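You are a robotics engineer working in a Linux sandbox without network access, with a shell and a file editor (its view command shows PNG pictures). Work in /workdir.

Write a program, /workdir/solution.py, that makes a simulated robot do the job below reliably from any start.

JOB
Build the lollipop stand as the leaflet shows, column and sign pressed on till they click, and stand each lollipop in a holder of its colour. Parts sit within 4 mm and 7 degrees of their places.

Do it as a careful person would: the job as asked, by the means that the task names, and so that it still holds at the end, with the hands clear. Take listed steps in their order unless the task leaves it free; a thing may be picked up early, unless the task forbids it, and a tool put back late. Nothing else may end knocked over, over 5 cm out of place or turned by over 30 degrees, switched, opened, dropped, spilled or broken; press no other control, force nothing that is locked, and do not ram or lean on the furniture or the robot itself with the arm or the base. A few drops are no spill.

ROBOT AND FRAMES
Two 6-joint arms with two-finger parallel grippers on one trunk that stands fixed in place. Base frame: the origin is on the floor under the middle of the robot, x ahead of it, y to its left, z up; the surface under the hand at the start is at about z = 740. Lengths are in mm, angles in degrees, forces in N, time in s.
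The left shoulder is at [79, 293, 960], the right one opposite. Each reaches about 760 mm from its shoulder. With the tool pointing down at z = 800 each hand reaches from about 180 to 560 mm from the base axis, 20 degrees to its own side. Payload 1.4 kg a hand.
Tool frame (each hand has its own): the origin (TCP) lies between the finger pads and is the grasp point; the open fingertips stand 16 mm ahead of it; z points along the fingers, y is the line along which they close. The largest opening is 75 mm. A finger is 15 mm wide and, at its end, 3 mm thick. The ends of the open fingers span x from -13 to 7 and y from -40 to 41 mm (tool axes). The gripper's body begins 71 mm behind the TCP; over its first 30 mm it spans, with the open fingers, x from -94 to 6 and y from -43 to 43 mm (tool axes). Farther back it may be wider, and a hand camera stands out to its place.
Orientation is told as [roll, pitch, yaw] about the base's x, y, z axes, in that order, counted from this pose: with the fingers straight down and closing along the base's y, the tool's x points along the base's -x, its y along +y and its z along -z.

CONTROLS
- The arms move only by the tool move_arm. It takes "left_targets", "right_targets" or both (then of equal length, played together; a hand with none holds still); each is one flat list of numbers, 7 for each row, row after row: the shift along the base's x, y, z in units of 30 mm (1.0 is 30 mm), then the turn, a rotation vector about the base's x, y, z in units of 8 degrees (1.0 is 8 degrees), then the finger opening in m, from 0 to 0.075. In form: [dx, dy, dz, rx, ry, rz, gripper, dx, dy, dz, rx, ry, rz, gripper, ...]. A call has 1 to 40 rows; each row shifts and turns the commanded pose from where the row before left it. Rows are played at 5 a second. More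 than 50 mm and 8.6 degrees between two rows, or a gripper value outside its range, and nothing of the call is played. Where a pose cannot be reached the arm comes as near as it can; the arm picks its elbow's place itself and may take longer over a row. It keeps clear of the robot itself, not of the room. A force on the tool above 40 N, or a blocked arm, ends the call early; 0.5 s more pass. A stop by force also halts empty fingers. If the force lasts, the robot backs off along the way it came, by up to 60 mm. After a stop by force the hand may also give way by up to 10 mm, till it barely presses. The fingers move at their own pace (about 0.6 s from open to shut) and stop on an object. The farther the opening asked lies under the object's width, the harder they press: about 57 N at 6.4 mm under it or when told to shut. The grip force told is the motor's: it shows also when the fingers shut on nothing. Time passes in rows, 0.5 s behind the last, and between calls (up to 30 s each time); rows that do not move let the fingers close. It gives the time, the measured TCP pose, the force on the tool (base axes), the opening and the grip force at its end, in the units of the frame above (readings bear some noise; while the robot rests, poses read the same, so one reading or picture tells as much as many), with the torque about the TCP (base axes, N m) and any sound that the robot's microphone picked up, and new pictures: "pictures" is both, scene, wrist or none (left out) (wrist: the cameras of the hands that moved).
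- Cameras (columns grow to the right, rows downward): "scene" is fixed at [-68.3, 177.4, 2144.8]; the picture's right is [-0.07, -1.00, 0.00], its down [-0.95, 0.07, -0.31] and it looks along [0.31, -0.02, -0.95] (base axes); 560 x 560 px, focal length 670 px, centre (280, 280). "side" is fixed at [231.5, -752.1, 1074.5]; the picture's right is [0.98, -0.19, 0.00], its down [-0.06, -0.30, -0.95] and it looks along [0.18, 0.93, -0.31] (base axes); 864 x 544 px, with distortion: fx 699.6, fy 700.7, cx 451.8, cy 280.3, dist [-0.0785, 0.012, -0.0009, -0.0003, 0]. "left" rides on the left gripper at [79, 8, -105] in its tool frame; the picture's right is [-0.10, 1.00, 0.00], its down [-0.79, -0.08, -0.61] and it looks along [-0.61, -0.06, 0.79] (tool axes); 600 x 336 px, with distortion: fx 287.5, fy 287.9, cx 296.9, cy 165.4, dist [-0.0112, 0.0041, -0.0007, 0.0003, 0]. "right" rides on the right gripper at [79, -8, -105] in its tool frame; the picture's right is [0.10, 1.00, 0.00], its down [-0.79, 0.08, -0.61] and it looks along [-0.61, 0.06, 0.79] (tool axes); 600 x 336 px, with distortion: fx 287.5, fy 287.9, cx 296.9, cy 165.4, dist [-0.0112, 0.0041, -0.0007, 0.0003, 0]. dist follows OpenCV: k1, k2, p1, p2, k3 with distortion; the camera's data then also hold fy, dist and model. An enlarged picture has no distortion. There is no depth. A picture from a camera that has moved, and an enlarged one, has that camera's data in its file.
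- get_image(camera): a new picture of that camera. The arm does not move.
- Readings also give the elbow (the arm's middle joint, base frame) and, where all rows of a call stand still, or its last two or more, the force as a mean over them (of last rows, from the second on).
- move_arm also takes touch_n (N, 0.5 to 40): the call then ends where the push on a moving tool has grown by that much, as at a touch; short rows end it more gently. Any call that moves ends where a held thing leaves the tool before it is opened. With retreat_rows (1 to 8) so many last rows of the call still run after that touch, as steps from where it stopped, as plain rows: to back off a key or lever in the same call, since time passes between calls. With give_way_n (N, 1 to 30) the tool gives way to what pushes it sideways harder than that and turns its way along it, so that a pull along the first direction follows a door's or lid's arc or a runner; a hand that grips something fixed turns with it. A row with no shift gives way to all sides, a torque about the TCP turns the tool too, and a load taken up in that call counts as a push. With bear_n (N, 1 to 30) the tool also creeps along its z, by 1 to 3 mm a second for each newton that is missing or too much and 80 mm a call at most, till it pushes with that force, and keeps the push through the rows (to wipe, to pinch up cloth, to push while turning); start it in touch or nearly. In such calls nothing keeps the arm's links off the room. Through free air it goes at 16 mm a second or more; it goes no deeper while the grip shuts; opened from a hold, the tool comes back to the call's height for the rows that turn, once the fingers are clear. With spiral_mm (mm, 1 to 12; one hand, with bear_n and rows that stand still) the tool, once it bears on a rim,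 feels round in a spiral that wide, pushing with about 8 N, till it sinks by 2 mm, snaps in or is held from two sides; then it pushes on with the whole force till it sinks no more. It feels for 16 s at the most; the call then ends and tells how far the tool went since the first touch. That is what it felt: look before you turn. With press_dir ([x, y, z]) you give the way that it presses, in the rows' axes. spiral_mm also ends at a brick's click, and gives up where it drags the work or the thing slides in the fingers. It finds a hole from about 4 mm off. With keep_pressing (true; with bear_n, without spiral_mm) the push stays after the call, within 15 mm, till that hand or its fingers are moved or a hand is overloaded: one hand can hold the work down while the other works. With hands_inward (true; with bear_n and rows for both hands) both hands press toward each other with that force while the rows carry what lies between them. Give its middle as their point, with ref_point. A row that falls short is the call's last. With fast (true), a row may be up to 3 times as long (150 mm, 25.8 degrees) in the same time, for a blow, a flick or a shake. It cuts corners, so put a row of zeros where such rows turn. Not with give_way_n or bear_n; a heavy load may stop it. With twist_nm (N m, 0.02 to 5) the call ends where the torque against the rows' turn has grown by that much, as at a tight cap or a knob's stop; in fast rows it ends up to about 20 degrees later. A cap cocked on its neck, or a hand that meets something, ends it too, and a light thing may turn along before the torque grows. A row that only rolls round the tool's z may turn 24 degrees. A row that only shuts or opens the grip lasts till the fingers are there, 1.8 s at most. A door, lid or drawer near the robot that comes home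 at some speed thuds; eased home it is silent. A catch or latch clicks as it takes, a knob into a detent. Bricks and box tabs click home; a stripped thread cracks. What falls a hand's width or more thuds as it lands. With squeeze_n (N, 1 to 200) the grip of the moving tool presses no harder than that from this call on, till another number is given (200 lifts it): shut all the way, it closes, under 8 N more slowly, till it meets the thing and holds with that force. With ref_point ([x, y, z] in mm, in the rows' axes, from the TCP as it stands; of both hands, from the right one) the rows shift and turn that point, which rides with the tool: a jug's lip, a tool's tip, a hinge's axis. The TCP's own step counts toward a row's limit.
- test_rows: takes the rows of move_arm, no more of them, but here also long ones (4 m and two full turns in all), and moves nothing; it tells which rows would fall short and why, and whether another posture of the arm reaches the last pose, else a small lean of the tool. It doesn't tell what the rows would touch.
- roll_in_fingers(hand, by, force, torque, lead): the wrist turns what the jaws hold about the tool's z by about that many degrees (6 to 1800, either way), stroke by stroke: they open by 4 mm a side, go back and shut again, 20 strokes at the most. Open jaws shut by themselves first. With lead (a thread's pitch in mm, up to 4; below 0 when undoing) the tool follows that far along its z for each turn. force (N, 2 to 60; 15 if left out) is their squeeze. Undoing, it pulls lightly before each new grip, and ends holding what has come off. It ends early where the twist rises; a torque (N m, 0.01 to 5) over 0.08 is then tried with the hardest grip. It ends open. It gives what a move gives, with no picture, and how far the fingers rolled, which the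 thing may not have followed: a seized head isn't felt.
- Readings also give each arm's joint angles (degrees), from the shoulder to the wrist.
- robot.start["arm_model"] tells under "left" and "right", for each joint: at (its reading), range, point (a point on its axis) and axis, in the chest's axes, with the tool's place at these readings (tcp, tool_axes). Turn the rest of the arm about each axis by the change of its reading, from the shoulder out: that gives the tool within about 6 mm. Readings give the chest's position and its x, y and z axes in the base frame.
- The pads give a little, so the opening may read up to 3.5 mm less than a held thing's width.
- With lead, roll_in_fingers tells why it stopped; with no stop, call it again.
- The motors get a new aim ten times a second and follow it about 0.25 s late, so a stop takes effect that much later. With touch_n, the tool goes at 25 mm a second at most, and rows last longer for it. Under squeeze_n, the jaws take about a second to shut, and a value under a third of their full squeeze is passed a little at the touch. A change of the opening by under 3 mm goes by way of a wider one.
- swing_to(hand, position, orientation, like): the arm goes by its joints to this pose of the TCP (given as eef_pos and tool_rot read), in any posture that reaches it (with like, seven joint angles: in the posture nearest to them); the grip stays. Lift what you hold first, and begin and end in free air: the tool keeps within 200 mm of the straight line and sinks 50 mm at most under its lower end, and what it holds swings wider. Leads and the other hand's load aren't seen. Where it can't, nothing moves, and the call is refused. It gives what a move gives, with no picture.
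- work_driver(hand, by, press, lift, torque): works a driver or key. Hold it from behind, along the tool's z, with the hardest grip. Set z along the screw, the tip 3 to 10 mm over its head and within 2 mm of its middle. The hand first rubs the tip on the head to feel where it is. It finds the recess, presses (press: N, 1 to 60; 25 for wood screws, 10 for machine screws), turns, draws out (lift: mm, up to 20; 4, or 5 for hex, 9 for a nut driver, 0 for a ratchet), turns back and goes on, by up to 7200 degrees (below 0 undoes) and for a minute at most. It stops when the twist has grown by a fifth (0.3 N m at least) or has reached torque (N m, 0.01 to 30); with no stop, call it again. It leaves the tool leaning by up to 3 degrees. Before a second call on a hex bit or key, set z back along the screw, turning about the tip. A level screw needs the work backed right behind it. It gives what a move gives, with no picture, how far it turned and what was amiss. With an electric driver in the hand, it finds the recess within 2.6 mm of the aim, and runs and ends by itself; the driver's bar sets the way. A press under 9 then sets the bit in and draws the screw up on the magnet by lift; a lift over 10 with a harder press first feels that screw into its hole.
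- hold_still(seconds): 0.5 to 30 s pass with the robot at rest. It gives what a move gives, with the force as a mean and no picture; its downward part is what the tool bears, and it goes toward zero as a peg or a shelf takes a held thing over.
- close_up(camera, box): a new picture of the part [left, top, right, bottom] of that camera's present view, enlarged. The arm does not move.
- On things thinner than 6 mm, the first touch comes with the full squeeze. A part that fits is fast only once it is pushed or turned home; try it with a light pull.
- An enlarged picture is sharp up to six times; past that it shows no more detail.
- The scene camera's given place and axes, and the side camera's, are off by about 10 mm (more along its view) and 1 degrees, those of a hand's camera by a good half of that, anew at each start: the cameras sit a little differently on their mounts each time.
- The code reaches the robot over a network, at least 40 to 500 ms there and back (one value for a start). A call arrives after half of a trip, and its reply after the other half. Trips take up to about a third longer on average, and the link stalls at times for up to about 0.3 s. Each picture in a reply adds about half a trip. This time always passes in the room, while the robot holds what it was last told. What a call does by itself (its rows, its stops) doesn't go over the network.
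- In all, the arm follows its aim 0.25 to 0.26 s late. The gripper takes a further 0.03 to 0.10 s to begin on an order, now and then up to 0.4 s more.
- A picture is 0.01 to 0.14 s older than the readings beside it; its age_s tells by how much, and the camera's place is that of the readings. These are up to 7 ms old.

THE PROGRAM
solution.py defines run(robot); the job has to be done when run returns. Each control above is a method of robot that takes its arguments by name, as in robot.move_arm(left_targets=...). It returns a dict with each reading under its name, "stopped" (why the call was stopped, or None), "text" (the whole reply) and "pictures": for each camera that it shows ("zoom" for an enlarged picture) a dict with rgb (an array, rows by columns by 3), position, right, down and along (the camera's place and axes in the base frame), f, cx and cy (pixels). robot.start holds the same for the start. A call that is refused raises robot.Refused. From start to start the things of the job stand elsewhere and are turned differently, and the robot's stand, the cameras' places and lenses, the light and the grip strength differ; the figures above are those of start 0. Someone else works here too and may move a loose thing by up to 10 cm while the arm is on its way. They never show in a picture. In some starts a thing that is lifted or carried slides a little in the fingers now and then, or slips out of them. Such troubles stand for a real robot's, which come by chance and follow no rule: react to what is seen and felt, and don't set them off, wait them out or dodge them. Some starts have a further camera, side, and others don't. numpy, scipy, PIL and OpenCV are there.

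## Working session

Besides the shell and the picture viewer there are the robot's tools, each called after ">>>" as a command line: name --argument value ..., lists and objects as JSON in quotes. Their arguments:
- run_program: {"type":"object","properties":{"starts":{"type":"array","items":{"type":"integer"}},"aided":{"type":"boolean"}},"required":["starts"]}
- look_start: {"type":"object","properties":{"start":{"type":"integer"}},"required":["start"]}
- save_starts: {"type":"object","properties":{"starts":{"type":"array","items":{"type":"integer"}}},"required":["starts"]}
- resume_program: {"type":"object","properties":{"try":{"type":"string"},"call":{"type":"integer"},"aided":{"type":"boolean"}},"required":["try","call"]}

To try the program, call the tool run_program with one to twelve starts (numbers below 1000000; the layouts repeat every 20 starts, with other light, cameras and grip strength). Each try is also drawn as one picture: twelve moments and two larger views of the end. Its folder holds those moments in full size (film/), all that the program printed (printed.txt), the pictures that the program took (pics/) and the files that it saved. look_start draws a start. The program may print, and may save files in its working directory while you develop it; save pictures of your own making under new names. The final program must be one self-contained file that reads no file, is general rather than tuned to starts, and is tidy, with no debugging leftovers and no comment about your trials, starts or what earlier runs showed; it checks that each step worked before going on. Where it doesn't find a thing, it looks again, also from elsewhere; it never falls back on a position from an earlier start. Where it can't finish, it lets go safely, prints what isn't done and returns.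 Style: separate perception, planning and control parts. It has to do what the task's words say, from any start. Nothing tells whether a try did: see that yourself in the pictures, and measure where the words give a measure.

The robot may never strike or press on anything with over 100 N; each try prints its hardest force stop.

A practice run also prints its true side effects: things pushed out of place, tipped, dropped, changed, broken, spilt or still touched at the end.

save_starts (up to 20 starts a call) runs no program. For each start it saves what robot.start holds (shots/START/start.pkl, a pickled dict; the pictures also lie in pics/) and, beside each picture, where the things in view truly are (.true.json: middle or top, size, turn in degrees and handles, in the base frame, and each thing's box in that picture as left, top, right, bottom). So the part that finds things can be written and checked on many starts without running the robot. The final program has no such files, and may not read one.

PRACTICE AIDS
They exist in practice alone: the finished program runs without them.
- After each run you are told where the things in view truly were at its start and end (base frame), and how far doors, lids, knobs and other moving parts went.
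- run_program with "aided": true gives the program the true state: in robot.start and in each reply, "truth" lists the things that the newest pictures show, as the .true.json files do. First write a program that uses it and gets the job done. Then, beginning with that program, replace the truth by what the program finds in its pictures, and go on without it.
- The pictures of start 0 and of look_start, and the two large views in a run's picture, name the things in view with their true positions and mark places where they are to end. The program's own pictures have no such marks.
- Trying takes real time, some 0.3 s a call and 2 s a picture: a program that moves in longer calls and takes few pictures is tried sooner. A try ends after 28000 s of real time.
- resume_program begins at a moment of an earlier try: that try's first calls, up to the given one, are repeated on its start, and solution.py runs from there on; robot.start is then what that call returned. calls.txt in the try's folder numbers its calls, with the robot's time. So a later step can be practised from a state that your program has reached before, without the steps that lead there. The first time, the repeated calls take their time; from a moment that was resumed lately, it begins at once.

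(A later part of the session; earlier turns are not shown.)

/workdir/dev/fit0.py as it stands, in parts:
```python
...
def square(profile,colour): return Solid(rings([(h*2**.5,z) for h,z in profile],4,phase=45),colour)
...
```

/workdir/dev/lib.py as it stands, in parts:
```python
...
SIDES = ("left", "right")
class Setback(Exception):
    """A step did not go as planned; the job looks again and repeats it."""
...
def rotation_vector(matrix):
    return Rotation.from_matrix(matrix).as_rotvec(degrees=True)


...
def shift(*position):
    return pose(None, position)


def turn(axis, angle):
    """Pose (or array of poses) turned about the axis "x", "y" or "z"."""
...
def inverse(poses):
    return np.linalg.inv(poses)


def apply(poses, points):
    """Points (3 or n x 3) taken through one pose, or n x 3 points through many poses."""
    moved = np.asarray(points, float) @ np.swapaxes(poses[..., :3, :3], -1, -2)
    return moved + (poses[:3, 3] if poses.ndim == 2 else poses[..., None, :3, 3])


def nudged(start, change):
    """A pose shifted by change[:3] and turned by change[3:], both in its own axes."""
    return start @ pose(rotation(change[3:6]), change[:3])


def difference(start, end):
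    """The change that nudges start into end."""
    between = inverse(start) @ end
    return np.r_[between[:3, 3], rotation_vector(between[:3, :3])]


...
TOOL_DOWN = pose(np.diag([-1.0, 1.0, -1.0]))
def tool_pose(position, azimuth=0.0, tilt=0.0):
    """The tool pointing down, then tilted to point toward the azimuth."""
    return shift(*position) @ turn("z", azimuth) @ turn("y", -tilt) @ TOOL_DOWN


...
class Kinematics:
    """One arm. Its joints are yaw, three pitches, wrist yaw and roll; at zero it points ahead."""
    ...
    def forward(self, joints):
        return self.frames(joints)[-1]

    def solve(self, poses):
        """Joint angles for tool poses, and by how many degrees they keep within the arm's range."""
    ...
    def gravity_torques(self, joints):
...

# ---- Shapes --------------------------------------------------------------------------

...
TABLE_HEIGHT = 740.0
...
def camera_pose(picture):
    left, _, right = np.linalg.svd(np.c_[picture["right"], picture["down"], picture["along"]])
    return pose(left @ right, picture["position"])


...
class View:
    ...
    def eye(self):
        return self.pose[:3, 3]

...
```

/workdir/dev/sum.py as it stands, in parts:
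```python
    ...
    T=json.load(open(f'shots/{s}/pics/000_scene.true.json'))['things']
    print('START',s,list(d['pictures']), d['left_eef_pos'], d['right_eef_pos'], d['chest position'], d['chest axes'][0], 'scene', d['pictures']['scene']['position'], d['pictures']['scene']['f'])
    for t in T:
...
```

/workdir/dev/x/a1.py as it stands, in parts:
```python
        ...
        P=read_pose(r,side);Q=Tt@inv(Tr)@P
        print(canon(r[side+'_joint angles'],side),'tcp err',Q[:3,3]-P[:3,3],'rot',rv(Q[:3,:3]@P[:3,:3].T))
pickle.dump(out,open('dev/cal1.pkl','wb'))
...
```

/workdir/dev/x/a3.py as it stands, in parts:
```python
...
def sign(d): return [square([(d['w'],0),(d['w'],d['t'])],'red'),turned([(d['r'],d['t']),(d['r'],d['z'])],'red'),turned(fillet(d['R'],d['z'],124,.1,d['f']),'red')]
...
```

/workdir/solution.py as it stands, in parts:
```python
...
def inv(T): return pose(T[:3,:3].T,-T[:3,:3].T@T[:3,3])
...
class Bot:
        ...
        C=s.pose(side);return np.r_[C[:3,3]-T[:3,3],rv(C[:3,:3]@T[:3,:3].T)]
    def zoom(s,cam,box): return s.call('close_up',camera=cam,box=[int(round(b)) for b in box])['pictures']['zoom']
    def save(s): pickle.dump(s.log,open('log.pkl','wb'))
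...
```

```bash
cd /workdir; cat > dev/parts/25_calibration.py <<'E'

# ---- Where the hands and their cameras truly are -------------------------------------

class Calibration:
    """A Kalman filter over the errors of both arms and the poses of the landmarks they have seen.

    An arm has joint offsets, joints that yield to gravity, a camera that sits a little off its
    place, and slack, which is new in each picture. The first state is the error of the table's height.
    """

    OFFSETS, YIELDING, MOUNT, SLACK = (slice(6 * k, 6 * k + 6) for k in range(4))
    ARM_SPREAD = np.r_[2, 2, 2, 2, 2, 3, 0.01, 0.25, 0.25, 0.4, 0.4, 0.01,
                       5, 5, 5, 1, 1, 1, 0.12, 0.08, 0.08, 0.12, 0.12, 0.15]
    FIT_FLOOR = np.diag(np.square([0.15, 0.15, 0.15, 0.1, 0.1, 0.15]))

    def __init__(self, mounts):
        self.mounts = mounts
        self.state, self.covariance = np.zeros(1), np.array([[9.0]])
        self.blocks, self.anchors = {}, {}
        for side in SIDES:
            self._start_block(side, self.ARM_SPREAD)

    def _start_block(self, name, spread):
        if name not in self.blocks:
            self.blocks[name] = len(self.state) + np.arange(len(spread))
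            self.state = np.pad(self.state, (0, len(spread)))
            self.covariance = np.pad(self.covariance, (0, len(spread)))
        self._forget(self.blocks[name], spread)

    def _forget(self, indices, spread):
        self.state[indices] = self.covariance[indices] = self.covariance[:, indices] = 0
        self.covariance[indices, indices] = np.square(spread)

    @property
    def table(self):
        return TABLE_HEIGHT + self.state[0]

    def joint_errors(self, side, joints, state=None):
        errors = (self.state if state is None else state)[self.blocks[side]]
        sag = errors[self.YIELDING] * ARMS[side].gravity_torques(joints)
        return errors[self.OFFSETS] + errors[self.SLACK] + sag

    def read_joints(self, side, joints):
        """What the joints read when they truly stand at these angles."""
        return joints - self.joint_errors(side, joints - self.joint_errors(side, joints))

    def mount(self, side, state=None):
        """The hand camera's pose in the tool's axes."""
        return nudged(self.mounts[side], (self.state if state is None else state)[self.blocks[side]][self.MOUNT])

    def camera(self, side, read, state=None):
        return ARMS[side].forward(read + self.joint_errors(side, read, state)) @ self.mount(side, state)

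    def anchor(self, name, place, spread):
        """Begin to track a landmark, or begin anew; spread is in its own axes."""
        self.anchors[name] = shift(0, 0, -self.state[0]) @ place
        self._start_block(name, spread)

    def loosen(self, name, spread):
        self.covariance[self.blocks[name], self.blocks[name]] += np.square(spread)

    def landmark(self, name, state=None):
        state = self.state if state is None else state
        return shift(0, 0, state[0]) @ nudged(self.anchors[name], state[self.blocks[name]])

    def observe(self, side, read, name, seen, covariance):
        """Take in a landmark's pose in a hand camera's axes; False if it is at odds with the rest."""
        self._forget(self.blocks[side][self.SLACK], self.ARM_SPREAD[self.SLACK])

        def miss(state):
            return difference(seen, inverse(self.camera(side, read, state)) @ self.landmark(name, state))

        state = self.state
        steps = np.eye(len(state)) * 0.01
        for _ in range(3):
            errors, slopes = miss(state), np.zeros((6, len(state)))
            for k in np.r_[0, self.blocks[side], self.blocks[name]]:
                slopes[:, k] = (miss(state + steps[k]) - errors) * 100
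            innovation = slopes @ (state - self.state) - errors
            certainty = np.linalg.inv(slopes @ self.covariance @ slopes.T + covariance + self.FIT_FLOOR)
            gain = self.covariance @ slopes.T @ certainty
            state = self.state + gain @ innovation
        surprise = innovation @ certainty @ innovation
        trace_log("observe", side, name, surprise, innovation)
        if surprise > 60:
            return False
        covariance = self.covariance - gain @ slopes @ self.covariance
        self.state, self.covariance = state, (covariance + covariance.T) / 2
        return True

E
python3 - <<'E'
p='/workdir/dev/parts/10_geometry.py';s=open(p).read()
s=s.replace('''# ---- Shapes ---''','''ARMS = {side: Kinematics(side) for side in SIDES}


# ---- Shapes ---''')
open(p,'w').write(s)
E
cat > dev/parts/40_control.py <<'E'

# ======================================================================================
# Control
# ======================================================================================

def read_pose(reading, side):
    turned = Rotation.from_euler("xyz", reading[f"{side}_tool_rot"], degrees=True).as_matrix()
    return pose(turned @ TOOL_DOWN[:3, :3], reading[f"{side}_eef_pos"])


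def paced(kinematics, start, end, stride):
    """Postures, one for each row, that ease from start to end at stride mm a row or less."""
    tools = kinematics.forward(np.linspace(start, end, 9))
    travel = np.linalg.norm(np.diff(tools[:, :3, 3], axis=0), axis=1).max() * 8
    turning = np.linalg.norm(rotation_vector(tools[1:, :3, :3] @ inverse(tools)[:-1, :3, :3]), axis=1).max() * 8
    needed = max(travel / stride, turning / 7.0, np.abs(end - start).max() / 8.0)
    count = int(np.ceil(needed)) + (2 if needed > 1 else 0) or 1
    speeds = np.minimum(np.minimum(np.arange(count), np.arange(count)[::-1]) + 1, 3)
    return start + (np.cumsum(speeds) / speeds.sum())[:, None] * (end - start)


class Arm:
    """Moves one arm to true poses, making up for its calibration and its joints' friction."""

    FRICTION = np.array([0.3, 0.8, 0.9, 0.6, 0.4, 0.45])

    def __init__(self, robot, side, calibration):
        self.robot, self.side, self.calibration = robot, side, calibration
        self.kinematics = ARMS[side]
        self.reading = robot.start
        self.command = read_pose(self.reading, side)
        self.opening = 75.0
        self.leads = np.array([-self.FRICTION, self.FRICTION]) * 0.8
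        self.load = None

    @property
    def read_joints(self):
        return self.kinematics.solve(read_pose(self.reading, self.side))[0]

    @property
    def joints(self):
        read = self.read_joints
        return read + self.calibration.joint_errors(self.side, read)

    @property
    def pose(self):
        return self.kinematics.forward(self.joints)

    @property
    def gap(self):
        return self.reading[f"{self.side}_opening"]

    def _play(self, commands, **options):
        """Send poses as rows; returns why the arm was stopped, or None."""
        rows = []
        for command in commands:
            step = np.r_[(command[:3, 3] - self.command[:3, 3]) / 30,
                         rotation_vector(command[:3, :3] @ self.command[:3, :3].T) / 8]
            count = int(max(np.linalg.norm(step[:3]) / 1.6, np.linalg.norm(step[3:]) / 1.06)) + 1
            rows += [[*(step / count).tolist(), self.opening / 1000]] * count
            self.command = command
        for first in range(0, len(rows), 40):
            targets = {f"{self.side}_targets": sum(rows[first:first + 40], [])}
            self.reading = self.robot.move_arm(**targets, **options)
            if self.reading["stopped"]:
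                return self.reading["stopped"]
        return None

    def _track(self, postures, free=True):
        """Go through postures, with each joint's command ahead by what its friction takes."""
        goals = self.calibration.read_joints(self.side, np.asarray(postures))
        before = self.read_joints
        lead = self.kinematics.solve(self.command)[0] - before
        commands, ways = [], np.zeros(6)
        for goal in goals:
            moving = np.abs(goal - before) > 0.04
            ways = np.where(moving, np.sign(goal - before), ways)
            before = np.where(moving, goal, before)
            commands.append(before + np.select([ways < 0, ways > 0], self.leads, lead))
        stopped = self._play(self.kinematics.forward(np.array(commands)))
        if stopped:
            self.regain()
            raise Setback(f"the {self.side} arm was stopped: {stopped}")
        trace_log("track", self.side, free, self.read_joints, goals[-1], commands[-1], ways)
        if free:
            surprise = np.clip(commands[-1] - self.read_joints - np.where(ways < 0, *self.leads), -1, 1)
            self.leads += surprise * np.abs(ways) * np.where([ways < 0, ways > 0], 1.0, 0.4)

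    def regain(self):
        """After the robot has changed the commanded pose by itself, take it up again."""
        self.command = read_pose(self.reading, self.side)

    def follow(self, waypoints, stride=40.0):
        """Go through waypoints (joint angles), slowing down at each."""
        points = [self.joints, *waypoints]
        self._track(np.vstack([paced(self.kinematics, a, b, stride) for a, b in zip(points, points[1:])]))

    def sweep(self, poses, free=True):
        """Go through tool poses, one in each row."""
        postures, room = self.kinematics.solve(np.asarray(poses))
        if room.min() < -1.0:
            raise Setback(f"a pose is out of the {self.side} arm's reach")
        self._track(postures, free)

    def slide(self, goal, stride=12.0, free=True):
        """Go straight to a tool pose."""
        start = self.pose
        change = difference(start, goal)
        count = int(max(np.linalg.norm(change[:3]) / stride, np.linalg.norm(change[3:]) / 5)) + 1
        self.sweep([nudged(start, change * share) for share in np.arange(1, count + 1) / count], free)

    def miss(self, goal, point=(0, 0, 0)):
        """How far a point of the tool is from where it would be at the goal."""
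        return apply(self.pose, point) - apply(goal, point)

    def settle(self, goal, tolerance, point=(0, 0, 0)):
        """Go to a pose and correct till a point of the tool is within tolerance of its place."""
        for _ in range(6):
            if np.linalg.norm(self.miss(goal, point)) < tolerance:
                return
            self.slide(goal)
        if np.linalg.norm(self.miss(goal, point)) > 2 * tolerance + 1:
            raise Setback(f"the {self.side} arm does not get to its pose")

    def set_fingers(self, opening, squeeze=None):
        self.opening = opening
        self._play([self.command], **({"squeeze_n": squeeze} if squeeze else {}))

E
cat > dev/rec.py <<'E'

# ---- dev only ----
import pickle as _pk, time as _tm, traceback as _tb
np.set_printoptions(precision=2, suppress=True, linewidth=220)
_TRACE = []
def trace_log(tag, *a):
    _TRACE.append((tag, len(_REC.log) if _REC else 0, a))
    if tag.startswith('!'): print(len(_REC.log) if _REC else 0, tag[1:], *[np.round(x, 2) if isinstance(x, (float, np.ndarray)) else x for x in a])
_REC = None
def _pack(r):
    r = dict(r)
    if r.get('pictures'):
        r['pictures'] = {k: {**p, 'rgb': cv2.imencode('.png', p['rgb'])[1]} for k, p in r['pictures'].items()}
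    return r
class Recorder:
    def __init__(s, robot):
        global _REC; _REC = s
        s.robot = robot; s.start = robot.start; s.Refused = robot.Refused; s.log = []; s.first = _pack(robot.start)
    def __getattr__(s, name):
        def call(**kw):
            try: r = getattr(s.robot, name)(**kw)
            except s.Refused as e:
                s.log.append((name, kw, {'refused': str(e)})); raise
            s.log.append((name, kw, _pack(r))); return r
        return call
    def save(s):
        _pk.dump(dict(start=s.first, log=s.log, trace=_TRACE), open('log.pkl', 'wb'))
E
cat > dev/build.sh <<'E'
#!/bin/bash
# usage: build.sh [extra.py|lib]  -> solution.py (dev build with recorder); always refreshes dev/lib.py
cd /workdir; cat dev/parts/*.py dev/rec.py > dev/lib.py
if [ "$1" = lib ]; then exit 0; fi
cat dev/lib.py "$@" > solution.py
E
cat > dev/x/e4.py <<'E'
def run(robot):
    R=Recorder(robot)
    try: main(R)
    except Exception: _tb.print_exc()
    R.save()
def main(robot):
    t0=_tm.time()
    cal=Calibration({s:inverse(read_pose(robot.start,s))@camera_pose(robot.start['pictures'][s]) for s in SIDES})
    A={s:Arm(robot,s,cal) for s in SIDES}
    def park(s):
        k=ARMS[s];return k.solve(tool_pose(k.root+[-20,230*k.outward,40],95*k.outward,0))[0]
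    for s in SIDES: A[s].follow([park(s)]);print(s,A[s].joints,park(s),A[s].reading[s+'_joint angles'])
    print('t',_tm.time()-t0,A['right'].reading['clock'])
    p=robot.get_image(camera='scene')['pictures']['scene'];n=p['rgb'].shape[0]//2
    for i in (0,1):
        for j in (0,1): z=robot.close_up(camera='scene',box=[i*n,j*n,i*n+n,j*n+n])['pictures']['zoom']
    print(z['rgb'].shape,z['f'],z['cx'],z['cy'],'t',_tm.time()-t0)
    H,P=A['right'],A['left']
    T=tool_pose((330,0,1000),45,20)
    H.follow([ARMS['right'].solve(T)[0]]);H.set_fingers(25);P.set_fingers(0)
    for k in range(4): print('H',H.miss(T),H.leads[1]-H.leads[0]);H.slide(T)
    def pusher(a,back=0,r=55):
        # z along -y of the holder, +x toward smaller angles
        return T@shift(-3,0,6.5)@turn('y',a)@shift(0,back,r)@pose([[-1,0,0],[0,0,-1],[0,-1,0]])@shift(-6.5-2.25,0,-2)
    j,room=ARMS['left'].solve(np.array([pusher(100,60),pusher(100),pusher(60),pusher(20)]));print(j,room)
    P.follow([j[0]])
    for a,b in ((100,60),(100,60),(100,30),(100,0),(80,0),(60,0),(40,0),(30,0),(20,0),(10,0),(30,0),(30,60)):
        P.slide(pusher(a,b));print(a,b,P.miss(pusher(a,b)),P.reading['stopped'],[l for l in P.reading['text'].split('\n') if not l.startswith(('left','right','chest','clock'))],read_pose(P.reading,'right')[:3,3])
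        if a==20: robot.get_image(camera='right');robot.get_image(camera='side')
    P.follow([park('left')])
    # stops, and the command after them
    def rep(tag): print(tag,read_pose(H.reading,'right')[:3,3],H.reading['right_tool_rot'],'cmd',H.command[:3,3],H.reading['right_wrist_force'],H.reading['stopped'],[l for l in H.reading['text'].split('\n') if not l.startswith(('left','right','chest','clock'))])
    H.set_fingers(0);T=tool_pose((440,-330,800),0,20);H.follow([ARMS['right'].solve(shift(0,0,150)@T)[0],ARMS['right'].solve(T)[0]]);H.settle(T,.5);rep('above');C=H.command
    def back(tag):
        H._play([shift(0,0,40)@H.command]);rep(tag+' up40')
    H._play([shift(0,0,-k*5)@C for k in range(1,14)],touch_n=8);rep('touch');back('touch')
    r=H.reading;H.reading=robot.swing_to(hand='right',position=[440,-330,800],orientation=[0,-20,0]);H.command=T;rep('swing');H._play([T]);rep('still')
    H.slide(shift(0,0,-25)@T);rep('near')
    H._play([H.command]*15,bear_n=10,press_dir=[0,0,-1]);rep('bear');back('bear')
    H.reading=robot.swing_to(hand='right',position=[440,-330,800],orientation=[0,-20,0]);H.command=T;rep('swing')
    print(robot.test_rows(right_targets=[-9,0,0,0,0,0,0]+[0,0,0,0,0,0,0]))
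    print('t',_tm.time()-t0,H.reading['clock'],len(robot.log))
E
dev/build.sh dev/x/e4.py; python3 -c "import solution"
```

```text
(no output)
```

>>> run_program --starts '[0]' --aided true

```text
start 0: the program ran to its end; ended at 37 s after 21 calls; force stops 0; side effects: none; picture: runs/006_start0/film.png
truly, at the start (base frame, mm): large stand tier middle [467.0, 355.0, 752.0], turned -90.0 degrees; small stand tier middle [464.0, -91.0, 752.0], turned 174.0 degrees; cherry lollipop middle [341.0, -138.0, 748.0], turned -92.0 degrees; apple lollipop middle [266.0, 191.0, 748.0], turned -76.0 degrees; cherry lollipop middle [316.0, 525.0, 748.0], turned -82.0 degrees; apple lollipop middle [268.0, 605.0, 748.0], turned -78.0 degrees; cherry lollipop middle [272.0, 70.0, 748.0], turned -118.0 degrees; apple lollipop middle [274.0, 471.0, 748.0], turned -91.0 degrees; cherry lollipop middle [312.0, -197.0, 748.0], turned -91.0 degrees; apple lollipop middle [350.0, -271.0, 748.0], turned -74.0 degrees; grape lollipop middle [304.0, -73.0, 748.0], turned -87.0 degrees; grape lollipop middle [291.0, 338.0, 748.0], turned -56.0 degrees; grape lollipop middle [335.0, -20.0, 748.0], turned -87.0 degrees; grape lollipop middle [263.0, 417.0, 748.0], turned -81.0 degrees; stand column middle [429.0, 482.0, 806.0], turned 46.0 degrees; stand sign middle [588.0, -174.0, 802.0], turned 106.0 degrees
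truly, at the end (base frame, mm): large stand tier middle [467.0, 355.0, 752.0], turned -90.0 degrees; small stand tier middle [464.0, -91.0, 752.0], turned 174.0 degrees; cherry lollipop middle [341.0, -138.0, 748.0], turned -92.0 degrees; apple lollipop middle [266.0, 191.0, 748.0], turned -76.0 degrees; cherry lollipop middle [316.0, 525.0, 748.0], turned -82.0 degrees; apple lollipop middle [268.0, 605.0, 748.0], turned -78.0 degrees; cherry lollipop middle [272.0, 70.0, 748.0], turned -118.0 degrees; apple lollipop middle [274.0, 471.0, 748.0], turned -91.0 degrees; cherry lollipop middle [312.0, -197.0, 748.0], turned -91.0 degrees; apple lollipop middle [350.0, -271.0, 748.0], turned -74.0 degrees; grape lollipop middle [304.0, -73.0, 748.0], turned -87.0 degrees; grape lollipop middle [291.0, 338.0, 748.0], turned -56.0 degrees; grape lollipop middle [335.0, -20.0, 748.0], turned -87.0 degrees; grape lollipop middle [263.0, 417.0, 748.0], turned -81.0 degrees; stand column middle [429.0, 482.0, 806.0], turned 46.0 degrees; stand sign middle [588.0, -174.0, 802.0], turned 106.0 degrees
left [94.94  0.01 10.5  79.89 -0.2   0.14] [94.97  0.69  9.37 79.95  0.   -0.03] [-94.9, 0.0, 0.0, 100.5, 79.9, 89.8, -0.1]
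right [-94.67   0.2    9.96  80.04   0.1    0.23] [-94.97   0.69   9.37  79.95   0.     0.03] [-94.7, 0.2, 0.0, 99.9, 80.1, 89.9, 0.2]
t 5.0334672927856445 9.4
(560, 560, 3) 1339.2 0.0 0.0 t 11.460733890533447
H [2.4 2.4 1.5] [0.62 0.9  0.78 0.89 0.29 0.62]
H [2.8 0.7 0.3] [0.46 1.19 1.21 0.97 0.17 0.46]
H [-0.8 -0.6 -2.7] [0.48 1.37 1.14 1.08 0.28 0.53]
H [-0.8  0.7  1.3] [0.48 1.2  1.22 0.98 0.26 0.35]
[[-69.46 -19.1   75.9  -56.8   24.46  10.  ]
 [-63.71  -3.55  64.88 -61.33  18.71  10.  ]
 [-66.39  12.47  67.66 -80.13  21.39  50.  ]
 [-61.36  28.91  69.61 -98.52  16.36  90.  ]] [  9.1   20.12   7.87 -10.52]
100 60 [ 1.05 -0.73  1.52] None [] [ 330.1   -0.7 1000.3]
100 60 [0.05 0.57 0.52] None [] [ 330.1   -0.7 1000.3]
100 30 [ 1.04 -2.12 -1.28] None [] [ 330.1   -0.8 1000.3]
100 0 [-0.58 -0.41  1.02] None [] [ 330.1   -0.8 1000.3]
80 0 [ 0.22  0.59 -2.3 ] None [] [ 330.1   -0.8 1000.2]
60 0 [-0.01 -0.74  1.29] None [] [ 330.1   -0.8 1000.2]
Traceback (most recent call last):
  File "solution.py", line 1022, in run
    try: main(R)
         ~~~~^^^
  File "solution.py", line 1047, in main
    P.slide(pusher(a,b));print(a,b,P.miss(pusher(a,b)),P.reading['stopped'],[l for l in P.reading['text'].split('\n') if not l.startswith(('left','right','chest','clock'))],read_pose(P.reading,'right')[:3,3])
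    ~~~~~~~^^^^^^^^^^^^^
  File "solution.py", line 974, in slide
    self.sweep([nudged(start, change * share) for share in np.arange(1, count + 1) / count], free)
    ~~~~~~~~~~^^^^^^^^^^^^^^^^^^^^^^^^^^^^^^^^^^^^^^^^^^^^^^^^^^^^^^^^^^^^^^^^^^^^^^^^^^^^^^^^^^^^
  File "solution.py", line 966, in sweep
    raise Setback(f"a pose is out of the {self.side} arm's reach")
<run_path>.Setback: a pose is out of the left arm's reach
```

```bash
cd /workdir; python3 - <<'E'
s=open('dev/x/e4.py').read()
s=s.replace("T=tool_pose((330,0,1000),45,20)","T=tool_pose((330,0,980),45,10)@turn('x',25)")
s=s.replace("""    p=robot.get_image(camera='scene')['pictures']['scene'];n=p['rgb'].shape[0]//2
    for i in (0,1):
        for j in (0,1): z=robot.close_up(camera='scene',box=[i*n,j*n,i*n+n,j*n+n])['pictures']['zoom']
    print(z['rgb'].shape,z['f'],z['cx'],z['cy'],'t',_tm.time()-t0)
""","")
open('dev/x/e4.py','w').write(s)
E
dev/build.sh dev/x/e4.py; python3 - <<'E'
import sys;sys.path.insert(0,'dev')
from lib import *
for lean in (25,-25):
    T=tool_pose((330,0,980),45,10)@turn('x',lean)
    def pusher(a,back=0,r=55): return T@shift(-3,0,6.5)@turn('y',a)@shift(0,back,r)@pose([[-1,0,0],[0,0,-1],[0,-1,0]])@shift(-6.5-2.25,0,-2)
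    print(ARMS['right'].solve(T),ARMS['left'].solve(np.array([pusher(100,60),pusher(100),pusher(60),pusher(10)])))
E
```

```text
(array([ 57.28,  36.  , -30.51,  80.42, -26.51,  13.54]), np.float64(7.581970036065442)) (array([[ -62.49,   52.93,   78.3 , -156.38,   11.68,    6.44],
       [ -59.53,   36.34,   69.41, -130.68,    8.99,    5.16],
       [ -63.18,   50.88,   60.46, -136.56,   12.3 ,   46.74],
       [ -57.1 ,   65.3 ,   49.56, -139.64,    6.79,   94.13]]), array([-68.38, -42.68, -48.56, -51.64]))
(array([ 38.34,  32.94, -25.55,  75.75,  25.98,  -7.3 ]), np.float64(12.247433224114275)) (array([[-66.85, -21.22,  47.71,   0.59,  23.92, -10.71],
       [-61.98,  -7.14,  43.62, -10.27,  19.56,  -8.35],
       [-67.41,  -3.99,  51.85, -20.66,  24.41,  29.02],
       [-64.96,  -0.11,  65.15, -38.32,  22.23,  80.23]]), array([37.29, 41.38, 33.15, 19.85]))
```

```bash
cd /workdir; sed -i "s/@turn('x',25)/@turn('x',-25)/" dev/x/e4.py; dev/build.sh dev/x/e4.py
```

```text
(no output)
```

>>> run_program --starts '[0]' --aided true

```text
start 0: the program ran to its end; ended at 62 s after 33 calls; force stops 0; side effects: none; picture: runs/007_start0/film.png
truly, at the start (base frame, mm): large stand tier middle [467.0, 355.0, 752.0], turned -90.0 degrees; small stand tier middle [464.0, -91.0, 752.0], turned 174.0 degrees; cherry lollipop middle [341.0, -138.0, 748.0], turned -92.0 degrees; apple lollipop middle [266.0, 191.0, 748.0], turned -76.0 degrees; cherry lollipop middle [316.0, 525.0, 748.0], turned -82.0 degrees; apple lollipop middle [268.0, 605.0, 748.0], turned -78.0 degrees; cherry lollipop middle [272.0, 70.0, 748.0], turned -118.0 degrees; apple lollipop middle [274.0, 471.0, 748.0], turned -91.0 degrees; cherry lollipop middle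 [312.0, -197.0, 748.0], turned -91.0 degrees; apple lollipop middle [350.0, -271.0, 748.0], turned -74.0 degrees; grape lollipop middle [304.0, -73.0, 748.0], turned -87.0 degrees; grape lollipop middle [291.0, 338.0, 748.0], turned -56.0 degrees; grape lollipop middle [335.0, -20.0, 748.0], turned -87.0 degrees; grape lollipop middle [263.0, 417.0, 748.0], turned -81.0 degrees; stand column middle [429.0, 482.0, 806.0], turned 46.0 degrees; stand sign middle [588.0, -174.0, 802.0], turned 106.0 degrees
truly, at the end (base frame, mm): large stand tier middle [467.0, 355.0, 752.0], turned -90.0 degrees; small stand tier middle [464.0, -91.0, 752.0], turned 174.0 degrees; cherry lollipop middle [341.0, -138.0, 748.0], turned -92.0 degrees; apple lollipop middle [266.0, 191.0, 748.0], turned -76.0 degrees; cherry lollipop middle [316.0, 525.0, 748.0], turned -82.0 degrees; apple lollipop middle [268.0, 605.0, 748.0], turned -78.0 degrees; cherry lollipop middle [272.0, 70.0, 748.0], turned -118.0 degrees; apple lollipop middle [274.0, 471.0, 748.0], turned -91.0 degrees; cherry lollipop middle [312.0, -197.0, 748.0], turned -91.0 degrees; apple lollipop middle [350.0, -271.0, 748.0], turned -74.0 degrees; grape lollipop middle [304.0, -73.0, 748.0], turned -87.0 degrees; grape lollipop middle [291.0, 338.0, 748.0], turned -56.0 degrees; grape lollipop middle [335.0, -20.0, 748.0], turned -87.0 degrees; grape lollipop middle [263.0, 417.0, 748.0], turned -81.0 degrees; stand column middle [429.0, 482.0, 806.0], turned 46.0 degrees; stand sign middle [588.0, -174.0, 802.0], turned 106.0 degrees
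left [94.83  0.14 10.35 80.01 -0.2   0.03] [94.97  0.69  9.37 79.95  0.   -0.03] [-94.8, 0.1, 0.0, 100.4, 80.1, 89.8, 0.0]
right [-94.85   0.54   9.72  80.24   0.2    0.15] [-94.97   0.69   9.37  79.95   0.     0.03] [-94.9, 0.5, 0.0, 99.7, 80.2, 89.8, 0.1]
t 5.440545558929443 9.5
H [3.8 2.9 1.9] [0.53 1.15 0.8  0.66 0.52 0.57]
H [-0.2 -2.1 -1.6] [0.41 1.18 0.61 0.58 0.57 0.45]
H [-0.2  1.   1.2] [0.36 1.24 0.35 0.72 0.5  0.44]
H [ 1.8 -0.3 -0.9] [0.3  1.18 0.19 0.41 0.34 0.44]
[[-66.85 -21.22  47.71   0.59  23.92 -10.71]
 [-61.98  -7.14  43.62 -10.27  19.56  -8.35]
 [-67.41  -3.99  51.85 -20.66  24.41  29.02]
 [-66.42  -0.82  62.6  -34.78  23.54  69.51]] [37.29 41.38 33.15 22.4 ]
100 60 [1.03 1.44 0.3 ] None [] [328.2  -0.4 979.2]
100 60 [ 0.13 -1.76 -0.5 ] None [] [328.1  -0.4 979.1]
100 30 [ 0.05  0.91 -0.91] None [] [328.1  -0.4 979.1]
100 0 [-0.23 -1.72  2.57] None [] [328.1  -0.4 979. ]
80 0 [-0.03 -0.64 -0.25] None [] [328.   -0.3 979. ]
60 0 [-0.93 -0.39 -0.54] None [] [328.   -0.3 978.9]
40 0 [-0.15  0.98 -0.26] None [] [328.   -0.3 978.9]
30 0 [ 0.26  1.05 -0.15] None [] [328.   -0.3 978.9]
20 0 [-0.43 -0.18 -0.3 ] None [] [327.9  -0.3 978.8]
10 0 [0.34 0.43 0.89] None [] [327.9  -0.3 978.8]
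30 0 [0.46 0.55 0.25] None [] [328.   -0.4 978.6]
30 60 [ 0.42 -1.48  2.08] None [] [327.9  -0.4 978.6]
Traceback (most recent call last):
  File "solution.py", line 1022, in run
    try: main(R)
         ~~~~^^^
  File "solution.py", line 1048, in main
    H.set_fingers(0);T=tool_pose((440,-330,800),0,20);H.follow([ARMS['right'].solve(shift(0,0,150)@T)[0],ARMS['right'].solve(T)[0]]);H.settle(T,.5);rep('above');C=H.command
                                                                                                                                     ~~~~~~~~^^^^^^
  File "solution.py", line 987, in settle
    raise Setback(f"the {self.side} arm does not get to its pose")
<run_path>.Setback: the right arm does not get to its pose
```

```bash
cd /workdir; python3 - <<'E'
import pickle,numpy as np
np.set_printoptions(precision=2,suppress=True,linewidth=220,sign=' ')
D=pickle.load(open('runs/007_start0/log.pkl','rb'));prev={};pc={}
for tag,n,a in D['trace']:
    if tag=='track':
        s,free,q,g,c,w=a
        if s in prev and (s=='right' or n<14): print(n,s[0],'want',(g-prev[s]).clip(-9,9),'dcmd',(c-pc[s]).clip(-9,9),'got',(q-prev[s]).clip(-9,9),'lag',c-q)
        prev[s]=q;pc[s]=c
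E
```

```text
3 r want [ 9.    9.   -9.   -4.49  9.   -7.45] dcmd [ 9.    9.   -9.   -5.27  9.   -7.45] got [ 9.    9.   -9.   -4.69  9.   -7.82] lag [ 0.16  0.63 -0.14 -0.4   0.11 -0.11]
6 r want [-0.03 -0.07  0.72  0.2   0.03  0.37] dcmd [-0.57 -1.22  1.52  0.86  0.03  0.94] got [-0.24 -0.02  1.04  0.34 -0.06  0.58] lag [-0.17 -0.56  0.33  0.13  0.2   0.25]
7 r want [ 0.21 -0.04 -0.32 -0.14  0.09 -0.21] dcmd [ 0.62 -0.04 -0.93 -0.72  0.09 -0.65] got [ 0.3   0.06 -0.74  0.09  0.2  -0.22] lag [ 0.15 -0.67  0.15 -0.68  0.09 -0.18]
8 r want [-0.09 -0.11  0.42 -0.23 -0.11  0.02] dcmd [-0.45 -0.11  0.77 -0.23 -0.61 -0.  ] got [-0.19 -0.21  0.69 -0.75 -0.38  0.04] lag [-0.11 -0.57  0.23 -0.17 -0.15 -0.22]
9 r want [ 0.1   0.1  -0.27  0.52  0.26 -0.03] dcmd [ 0.39  1.28 -0.46  0.92  0.61 -0.  ] got [ 0.28 -0.02  0.04  0.56  0.02  0.07] lag [ 0.01  0.73 -0.27  0.19  0.44 -0.29]
10 l want [-9. -9.  9. -9.  9. -9.] dcmd [-9. -9.  9. -9.  9. -9.] got [-9. -9.  9. -9.  9. -9.] lag [-0.02 -0.46  0.4  -0.46 -0.11 -0.03]
11 l want [ 0.16 -0.37  0.67  0.04 -0.51  0.35] dcmd [ 0.63 -0.37  0.67  0.94 -0.71  0.83] got [ 0.36 -0.55  0.74  0.11 -0.53  0.79] lag [ 0.25 -0.28  0.33  0.36 -0.29  0.01]
12 l want [-0.2   0.18 -0.07 -0.07  0.01 -0.43] dcmd [-0.55  1.25 -1.28 -0.92 -0.   -0.65] got [-0.13  0.56 -0.23 -0.29 -0.42 -0.19] lag [-0.17  0.4  -0.71 -0.27  0.13 -0.45]
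13 l want [ 2.6   6.63 -1.45 -5.68 -1.95  1.06] dcmd [ 2.99  6.63 -1.45 -5.68 -2.37  1.42] got [ 2.94  6.57 -1.58 -5.08 -2.58  0.91] lag [-0.12  0.46 -0.59 -0.87  0.34  0.07]
27 r want [-9.   -5.63  9.   -9.   -9.    2.78] dcmd [-9.   -5.63  9.   -9.   -9.    3.33] got [-9.   -5.44  9.   -9.   -9.    3.04] lag [-0.16  0.55  0.93 -1.02 -0.04  0.  ]
28 r want [ 0.02 -0.19  0.82 -0.84  0.01 -0.26] dcmd [ 0.   -1.33  0.82 -0.84 -0.   -0.54] got [-0.23 -0.05  0.74 -0.99  0.04 -0.3 ] lag [ 0.07 -0.74  1.01 -0.87 -0.08 -0.23]
29 r want [ 0.25 -0.14  0.08  0.15 -0.03  0.05] dcmd [ 0.2  -0.14  0.08  0.94 -0.    0.3 ] got [ 0.26 -0.24  0.67  0.17 -0.1   0.13] lag [ 0.01 -0.63  0.43 -0.1   0.02 -0.06]
30 r want [-0.01  0.1  -0.58 -0.02  0.07 -0.09] dcmd [-0.    1.27 -1.15  0.    0.49 -0.29] got [-0.1   0.17 -0.63  0.1   0.53 -0.27] lag [ 0.11  0.47 -0.09 -0.2  -0.01 -0.08]
31 r want [ 0.09 -0.07  0.05 -0.12 -0.46  0.18] dcmd [-0.01 -1.19  0.59 -0.8  -0.67  0.28] got [ 0.08 -0.04  0.04 -0.44 -0.53  0.18] lag [ 0.02 -0.68  0.45 -0.55 -0.15  0.01]
32 r want [ 0.01 -0.02  0.    0.33  0.07  0.  ] dcmd [ 0.    0.    0.    0.91  0.24  0.  ] got [ 0.07 -0.01  0.14  0.07  0.1  -0.04] lag [-0.05 -0.68  0.31  0.29 -0.01  0.05]
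33 r want [-0.06 -0.02 -0.14  0.25 -0.02  0.04] dcmd [-0.17 -0.   -0.54  0.25 -0.    0.  ] got [-0.19  0.   -0.09  0.78 -0.06 -0.01] lag [-0.03 -0.68 -0.14 -0.24  0.05  0.06]
```

```bash
cd /workdir; cat > dev/x/e5.py <<'E'
def run(robot):
    R=Recorder(robot)
    try: main(R)
    except Exception: _tb.print_exc()
    R.save()
def main(robot):
    t0=_tm.time();rng=np.random.default_rng(0)
    cal=Calibration({s:inverse(read_pose(robot.start,s))@camera_pose(robot.start['pictures'][s]) for s in SIDES})
    A={s:Arm(robot,s,cal) for s in SIDES}
    def park(s):
        k=ARMS[s];return k.solve(tool_pose(k.root+[-20,230*k.outward,40],95*k.outward,0))[0]
    for s in SIDES: A[s].follow([park(s)])
    p=robot.get_image(camera='scene')['pictures']['scene'];n=p['rgb'].shape[0]//2;m=p['rgb'].shape[1]//2
    for i in (0,1):
        for j in (0,1): z=robot.close_up(camera='scene',box=[i*m,j*n,i*m+m,j*n+n])['pictures']['zoom']
    H=A['right'];K=ARMS['right']
    q0=K.solve(tool_pose((470,-130,930),25,30))[0];H.follow([q0])
    def go(tag,qs):
        H._play(K.forward(q0+np.array(qs)));trace_log(tag,np.array(qs),H.read_joints-q0)
    one=np.ones(6)
    for a in [*np.arange(0,2.01,.1),*np.arange(2,-2.01,-.1)]: go('stair',[a*one])
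    for Aa in (1,2,4):
        for n in (1,3,8):
            for rep in range(2):
                for sg in (1,-1): go('ramp',[one*sg*Aa*(2*k/n-1)/2 for k in range(1,n+1)])
    B=np.array([.3,.8,.9,.6,.4,.45])
    for amps in (np.linspace(2,.3,8),np.linspace(3,.5,8),np.repeat(np.linspace(1.6,.4,6),2)):
        for rep in range(8):
            c=rng.normal(0,.6,6);hold=2 if amps[0]==amps[1] else 1
            go('dither',[c+B*a*(-1)**(k//hold) for k,a in enumerate(amps)]+[c])
    def rep(tag): print(tag,read_pose(H.reading,'right')[:3,3],H.reading['right_tool_rot'],'cmd',H.command[:3,3],H.reading['right_wrist_force'],H.reading['stopped'],[l for l in H.reading['text'].split('\n') if not l.startswith(('left','right','chest','clock'))])
    if robot.start['right_eef_pos'][0]!=322.7 and abs(robot.start['right_eef_pos'][0]-322.7)>.5: return
    H.set_fingers(0);T=tool_pose((440,-330,800),0,20);H.follow([ARMS['right'].solve(shift(0,0,150)@T)[0],ARMS['right'].solve(T)[0]]);rep('above');C=H.command
    def back(tag):
        H._play([shift(0,0,40)@H.command]);rep(tag+' up40')
    H._play([shift(0,0,-k*5)@C for k in range(1,14)],touch_n=8);rep('touch');back('touch')
    r=H.reading;H.reading=robot.swing_to(hand='right',position=[440,-330,800],orientation=[0,-20,0]);H.command=T;rep('swing');H._play([T]);rep('still')
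    H.slide(shift(0,0,-25)@T);rep('near')
    H._play([H.command]*15,bear_n=10,press_dir=[0,0,-1]);rep('bear');back('bear')
    H.reading=robot.swing_to(hand='right',position=[440,-330,800],orientation=[0,-20,0]);H.command=T;rep('swing')
    print(robot.test_rows(right_targets=[-9,0,0,0,0,0,0]+[0,0,0,0,0,0,0]))
    print('t',_tm.time()-t0,H.reading['clock'],len(robot.log))
E
dev/build.sh dev/x/e5.py
```

```text
(no output)
```

>>> run_program --starts '[0,19,6]' --aided true

```text
start 0: the program ran to its end; ended at 214 s after 141 calls; force stops 0; side effects: none; picture: runs/008_start0/film.png
truly, at the start (base frame, mm): large stand tier middle [467.0, 355.0, 752.0], turned -90.0 degrees; small stand tier middle [464.0, -91.0, 752.0], turned 174.0 degrees; cherry lollipop middle [341.0, -138.0, 748.0], turned -92.0 degrees; apple lollipop middle [266.0, 191.0, 748.0], turned -76.0 degrees; cherry lollipop middle [316.0, 525.0, 748.0], turned -82.0 degrees; apple lollipop middle [268.0, 605.0, 748.0], turned -78.0 degrees; cherry lollipop middle [272.0, 70.0, 748.0], turned -118.0 degrees; apple lollipop middle [274.0, 471.0, 748.0], turned -91.0 degrees; cherry lollipop middle [312.0, -197.0, 748.0], turned -91.0 degrees; apple lollipop middle [350.0, -271.0, 748.0], turned -74.0 degrees; grape lollipop middle [304.0, -73.0, 748.0], turned -87.0 degrees; grape lollipop middle [291.0, 338.0, 748.0], turned -56.0 degrees; grape lollipop middle [335.0, -20.0, 748.0], turned -87.0 degrees; grape lollipop middle [263.0, 417.0, 748.0], turned -81.0 degrees; stand column middle [429.0, 482.0, 806.0], turned 46.0 degrees; stand sign middle [588.0, -174.0, 802.0], turned 106.0 degrees
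truly, at the end (base frame, mm): large stand tier middle [467.0, 355.0, 752.0], turned -90.0 degrees; small stand tier middle [464.0, -91.0, 752.0], turned 174.0 degrees; cherry lollipop middle [341.0, -138.0, 748.0], turned -92.0 degrees; apple lollipop middle [266.0, 191.0, 748.0], turned -76.0 degrees; cherry lollipop middle [316.0, 525.0, 748.0], turned -82.0 degrees; apple lollipop middle [268.0, 605.0, 748.0], turned -78.0 degrees; cherry lollipop middle [272.0, 70.0, 748.0], turned -118.0 degrees; apple lollipop middle [274.0, 471.0, 748.0], turned -91.0 degrees; cherry lollipop middle [312.0, -197.0, 748.0], turned -91.0 degrees; apple lollipop middle [350.0, -271.0, 748.0], turned -74.0 degrees; grape lollipop middle [304.0, -73.0, 748.0], turned -87.0 degrees; grape lollipop middle [291.0, 338.0, 748.0], turned -56.0 degrees; grape lollipop middle [335.0, -20.0, 748.0], turned -87.0 degrees; grape lollipop middle [263.0, 417.0, 748.0], turned -81.0 degrees; stand column middle [429.0, 482.0, 806.0], turned 46.0 degrees; stand sign middle [588.0, -174.0, 802.0], turned 106.0 degrees
would meet the robot's body; short by 72.0 mm and 0.0 degrees; no clear posture reaches the last pose from here)", 'truth': [{'name': 'large stand tier', 'centre': [467.0, 355.0, 752.0], 'size': [170.0, 170.0, 24.0], 'yaw': -90.0, 'tilt': 0, 'foot_top_z': [740.0, 764.0]}, {'name': 'small stand tier', 'centre': [464.0, -91.0, 752.0], 'size': [104.0, 104.0, 24.0], 'yaw': 174.0, 'tilt': 0, 'foot_top_z': [740.0, 764.0]}, {'name': 'cherry lollipop', 'centre': [341.0, -138.0, 748.0], 'size': [25.0, 25.0, 93.0], 'yaw': -92.0, 'tilt': 82, 'foot_top_z': [729.0, 767.0]}, {'name': 'apple lollipop', 'centre': [266.0, 191.0, 748.0], 'size': [25.0, 25.0, 93.0], 'yaw': -76.0, 'tilt': 82, 'foot_top_z':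 [729.0, 767.0]}, {'name': 'cherry lollipop', 'centre': [316.0, 525.0, 748.0], 'size': [25.0, 25.0, 93.0], 'yaw': -82.0, 'tilt': 82, 'foot_top_z': [729.0, 767.0]}, {'name': 'apple lollipop', 'centre': [268.0, 605.0, 748.0], 'size': [25.0, 25.0, 93.0], 'yaw': -78.0, 'tilt': 82, 'foot_top_z': [729.0, 767.0]}, {'name': 'cherry lollipop', 'centre': [272.0, 70.0, 748.0], 'size': [25.0, 25.0, 93.0], 'yaw': -118.0, 'tilt': 82, 'foot_top_z': [729.0, 767.0]}, {'name': 'apple lollipop', 'centre': [274.0, 471.0, 748.0], 'size': [25.0, 25.0, 93.0], 'yaw': -91.0, 'tilt': 82, 'foot_top_z': [729.0, 767.0]}, {'name': 'cherry lollipop', 'centre': [312.0, -197.0, 748.0], 'size': [25.0, 25.0, 93.0], 'yaw': -91.0, 'tilt': 82, 'foot_top_z': [729.0, 767.0]}, {'name': 'apple lollipop', 'centre': [350.0, -271.0, 748.0], 'size': [25.0, 25.0, 93.0], 'yaw': -74.0, 'tilt': 82, 'foot_top_z': [729.0, 767.0]}, {'name': 'grape lollipop', 'centre': [304.0, -73.0, 748.0], 'size': [25.0, 25.0, 93.0], 'yaw': -87.0, 'tilt': 82, 'foot_top_z': [729.0, 767.0]}, {'name': 'grape lollipop', 'centre': [291.0, 338.0, 748.0], 'size': [25.0, 25.0, 93.0], 'yaw': -56.0, 'tilt': 82, 'foot_top_z': [729.0, 767.0]}, {'name': 'grape lollipop', 'centre': [335.0, -20.0, 748.0], 'size': [25.0, 25.0, 93.0], 'yaw': -87.0, 'tilt': 82, 'foot_top_z': [729.0, 767.0]}, {'name': 'grape lollipop', 'centre': [263.0, 417.0, 748.0], 'size': [25.0, 25.0, 93.0], 'yaw': -81.0, 'tilt': 82, 'foot_top_z': [729.0, 767.0]}, {'name': 'stand column', 'centre': [429.0, 482.0, 806.0], 'size': [34.0, 34.0, 132.0], 'yaw': 46.0, 'tilt': 0, 'foot_top_z': [740.0, 872.0]}, {'name': 'stand sign', 'centre': [588.0, -174.0, 802.0], 'size': [46.0, 46.0, 124.0], 'yaw': 106.0, 'tilt': 0, 'foot_top_z': [740.0, 864.0]}], 'pictures': {}}
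t 136.10653972625732 213.6 141

start 19: the program ran to its end; ended at 189 s after 130 calls; force stops 0; side effects: none; picture: runs/008_start19/film.png
truly, at the start (base frame, mm): large stand tier middle [444.0, 253.0, 752.0], turned -80.0 degrees; small stand tier middle [461.0, -148.0, 752.0], turned 33.0 degrees; cherry lollipop middle [285.0, -274.0, 748.0], turned -98.0 degrees; apple lollipop middle [272.0, 158.0, 748.0], turned -90.0 degrees; cherry lollipop middle [335.0, 381.0, 748.0], turned -89.0 degrees; apple lollipop middle [346.0, 485.0, 748.0], turned -122.0 degrees; cherry lollipop middle [212.0, -18.0, 748.0], turned -108.0 degrees; apple lollipop middle [255.0, 325.0, 748.0], turned -95.0 degrees; cherry lollipop middle [256.0, -336.0, 748.0], turned -79.0 degrees; apple lollipop middle [217.0, -416.0, 748.0], turned -114.0 degrees; grape lollipop middle [223.0, -208.0, 748.0], turned -82.0 degrees; grape lollipop middle [246.0, 209.0, 748.0], turned -92.0 degrees; grape lollipop middle [290.0, -108.0, 748.0], turned -70.0 degrees; grape lollipop middle [269.0, 270.0, 748.0], turned -93.0 degrees; stand column middle [225.0, 525.0, 806.0], turned 143.0 degrees; stand sign middle [410.0, -294.0, 802.0], turned -55.0 degrees
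truly, at the end (base frame, mm): large stand tier middle [444.0, 253.0, 752.0], turned -80.0 degrees; small stand tier middle [461.0, -148.0, 752.0], turned 33.0 degrees; cherry lollipop middle [285.0, -274.0, 748.0], turned -98.0 degrees; apple lollipop middle [272.0, 158.0, 748.0], turned -90.0 degrees; cherry lollipop middle [335.0, 381.0, 748.0], turned -89.0 degrees; apple lollipop middle [346.0, 485.0, 748.0], turned -122.0 degrees; cherry lollipop middle [212.0, -18.0, 748.0], turned -108.0 degrees; apple lollipop middle [255.0, 325.0, 748.0], turned -95.0 degrees; cherry lollipop middle [256.0, -336.0, 748.0], turned -79.0 degrees; apple lollipop middle [217.0, -416.0, 748.0], turned -114.0 degrees; grape lollipop middle [223.0, -208.0, 748.0], turned -82.0 degrees; grape lollipop middle [246.0, 209.0, 748.0], turned -92.0 degrees; grape lollipop middle [290.0, -108.0, 748.0], turned -70.0 degrees; grape lollipop middle [269.0, 270.0, 748.0], turned -93.0 degrees; stand column middle [225.0, 525.0, 806.0], turned 143.0 degrees; stand sign middle [410.0, -294.0, 802.0], turned -55.0 degrees

start 6: the program ran to its end; ended at 196 s after 130 calls; force stops 0; side effects: none; picture: runs/008_start6/film.png
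truly, at the start (base frame, mm): large stand tier middle [455.0, 192.0, 752.0], turned -170.0 degrees; small stand tier middle [484.0, -229.0, 752.0], turned 143.0 degrees; cherry lollipop middle [336.0, -345.0, 748.0], turned -91.0 degrees; apple lollipop middle [278.0, 100.0, 748.0], turned -95.0 degrees; cherry lollipop middle [239.0, 327.0, 748.0], turned -100.0 degrees; apple lollipop middle [384.0, 415.0, 748.0], turned -60.0 degrees; cherry lollipop middle [207.0, -133.0, 748.0], turned -59.0 degrees; apple lollipop middle [249.0, 267.0, 748.0], turned -80.0 degrees; cherry lollipop middle [204.0, -342.0, 748.0], turned -96.0 degrees; apple lollipop middle [375.0, -478.0, 748.0], turned -101.0 degrees; grape lollipop middle [275.0, -273.0, 748.0], turned -99.0 degrees; grape lollipop middle [235.0, 160.0, 748.0], turned -87.0 degrees; grape lollipop middle [252.0, -216.0, 748.0], turned -79.0 degrees; grape lollipop middle [276.0, 210.0, 748.0], turned -87.0 degrees; stand column middle [365.0, 340.0, 806.0], turned -82.0 degrees; stand sign middle [197.0, -550.0, 802.0], turned 114.0 degrees
truly, at the end (base frame, mm): large stand tier middle [455.0, 192.0, 752.0], turned -170.0 degrees; small stand tier middle [484.0, -229.0, 752.0], turned 143.0 degrees; cherry lollipop middle [336.0, -345.0, 748.0], turned -91.0 degrees; apple lollipop middle [278.0, 100.0, 748.0], turned -95.0 degrees; cherry lollipop middle [239.0, 327.0, 748.0], turned -100.0 degrees; apple lollipop middle [384.0, 415.0, 748.0], turned -60.0 degrees; cherry lollipop middle [207.0, -133.0, 748.0], turned -59.0 degrees; apple lollipop middle [249.0, 267.0, 748.0], turned -80.0 degrees; cherry lollipop middle [204.0, -342.0, 748.0], turned -96.0 degrees; apple lollipop middle [375.0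, -478.0, 748.0], turned -101.0 degrees; grape lollipop middle [275.0, -273.0, 748.0], turned -99.0 degrees; grape lollipop middle [235.0, 160.0, 748.0], turned -87.0 degrees; grape lollipop middle [252.0, -216.0, 748.0], turned -79.0 degrees; grape lollipop middle [276.0, 210.0, 748.0], turned -87.0 degrees; stand column middle [365.0, 340.0, 806.0], turned -82.0 degrees; stand sign middle [197.0, -550.0, 802.0], turned 114.0 degrees
```

```bash
cd /workdir; ls runs
```

```text
002_start0
003_start0
004_start0
005_start0
006_start0
007_start0
008_start0
008_start19
008_start6
```

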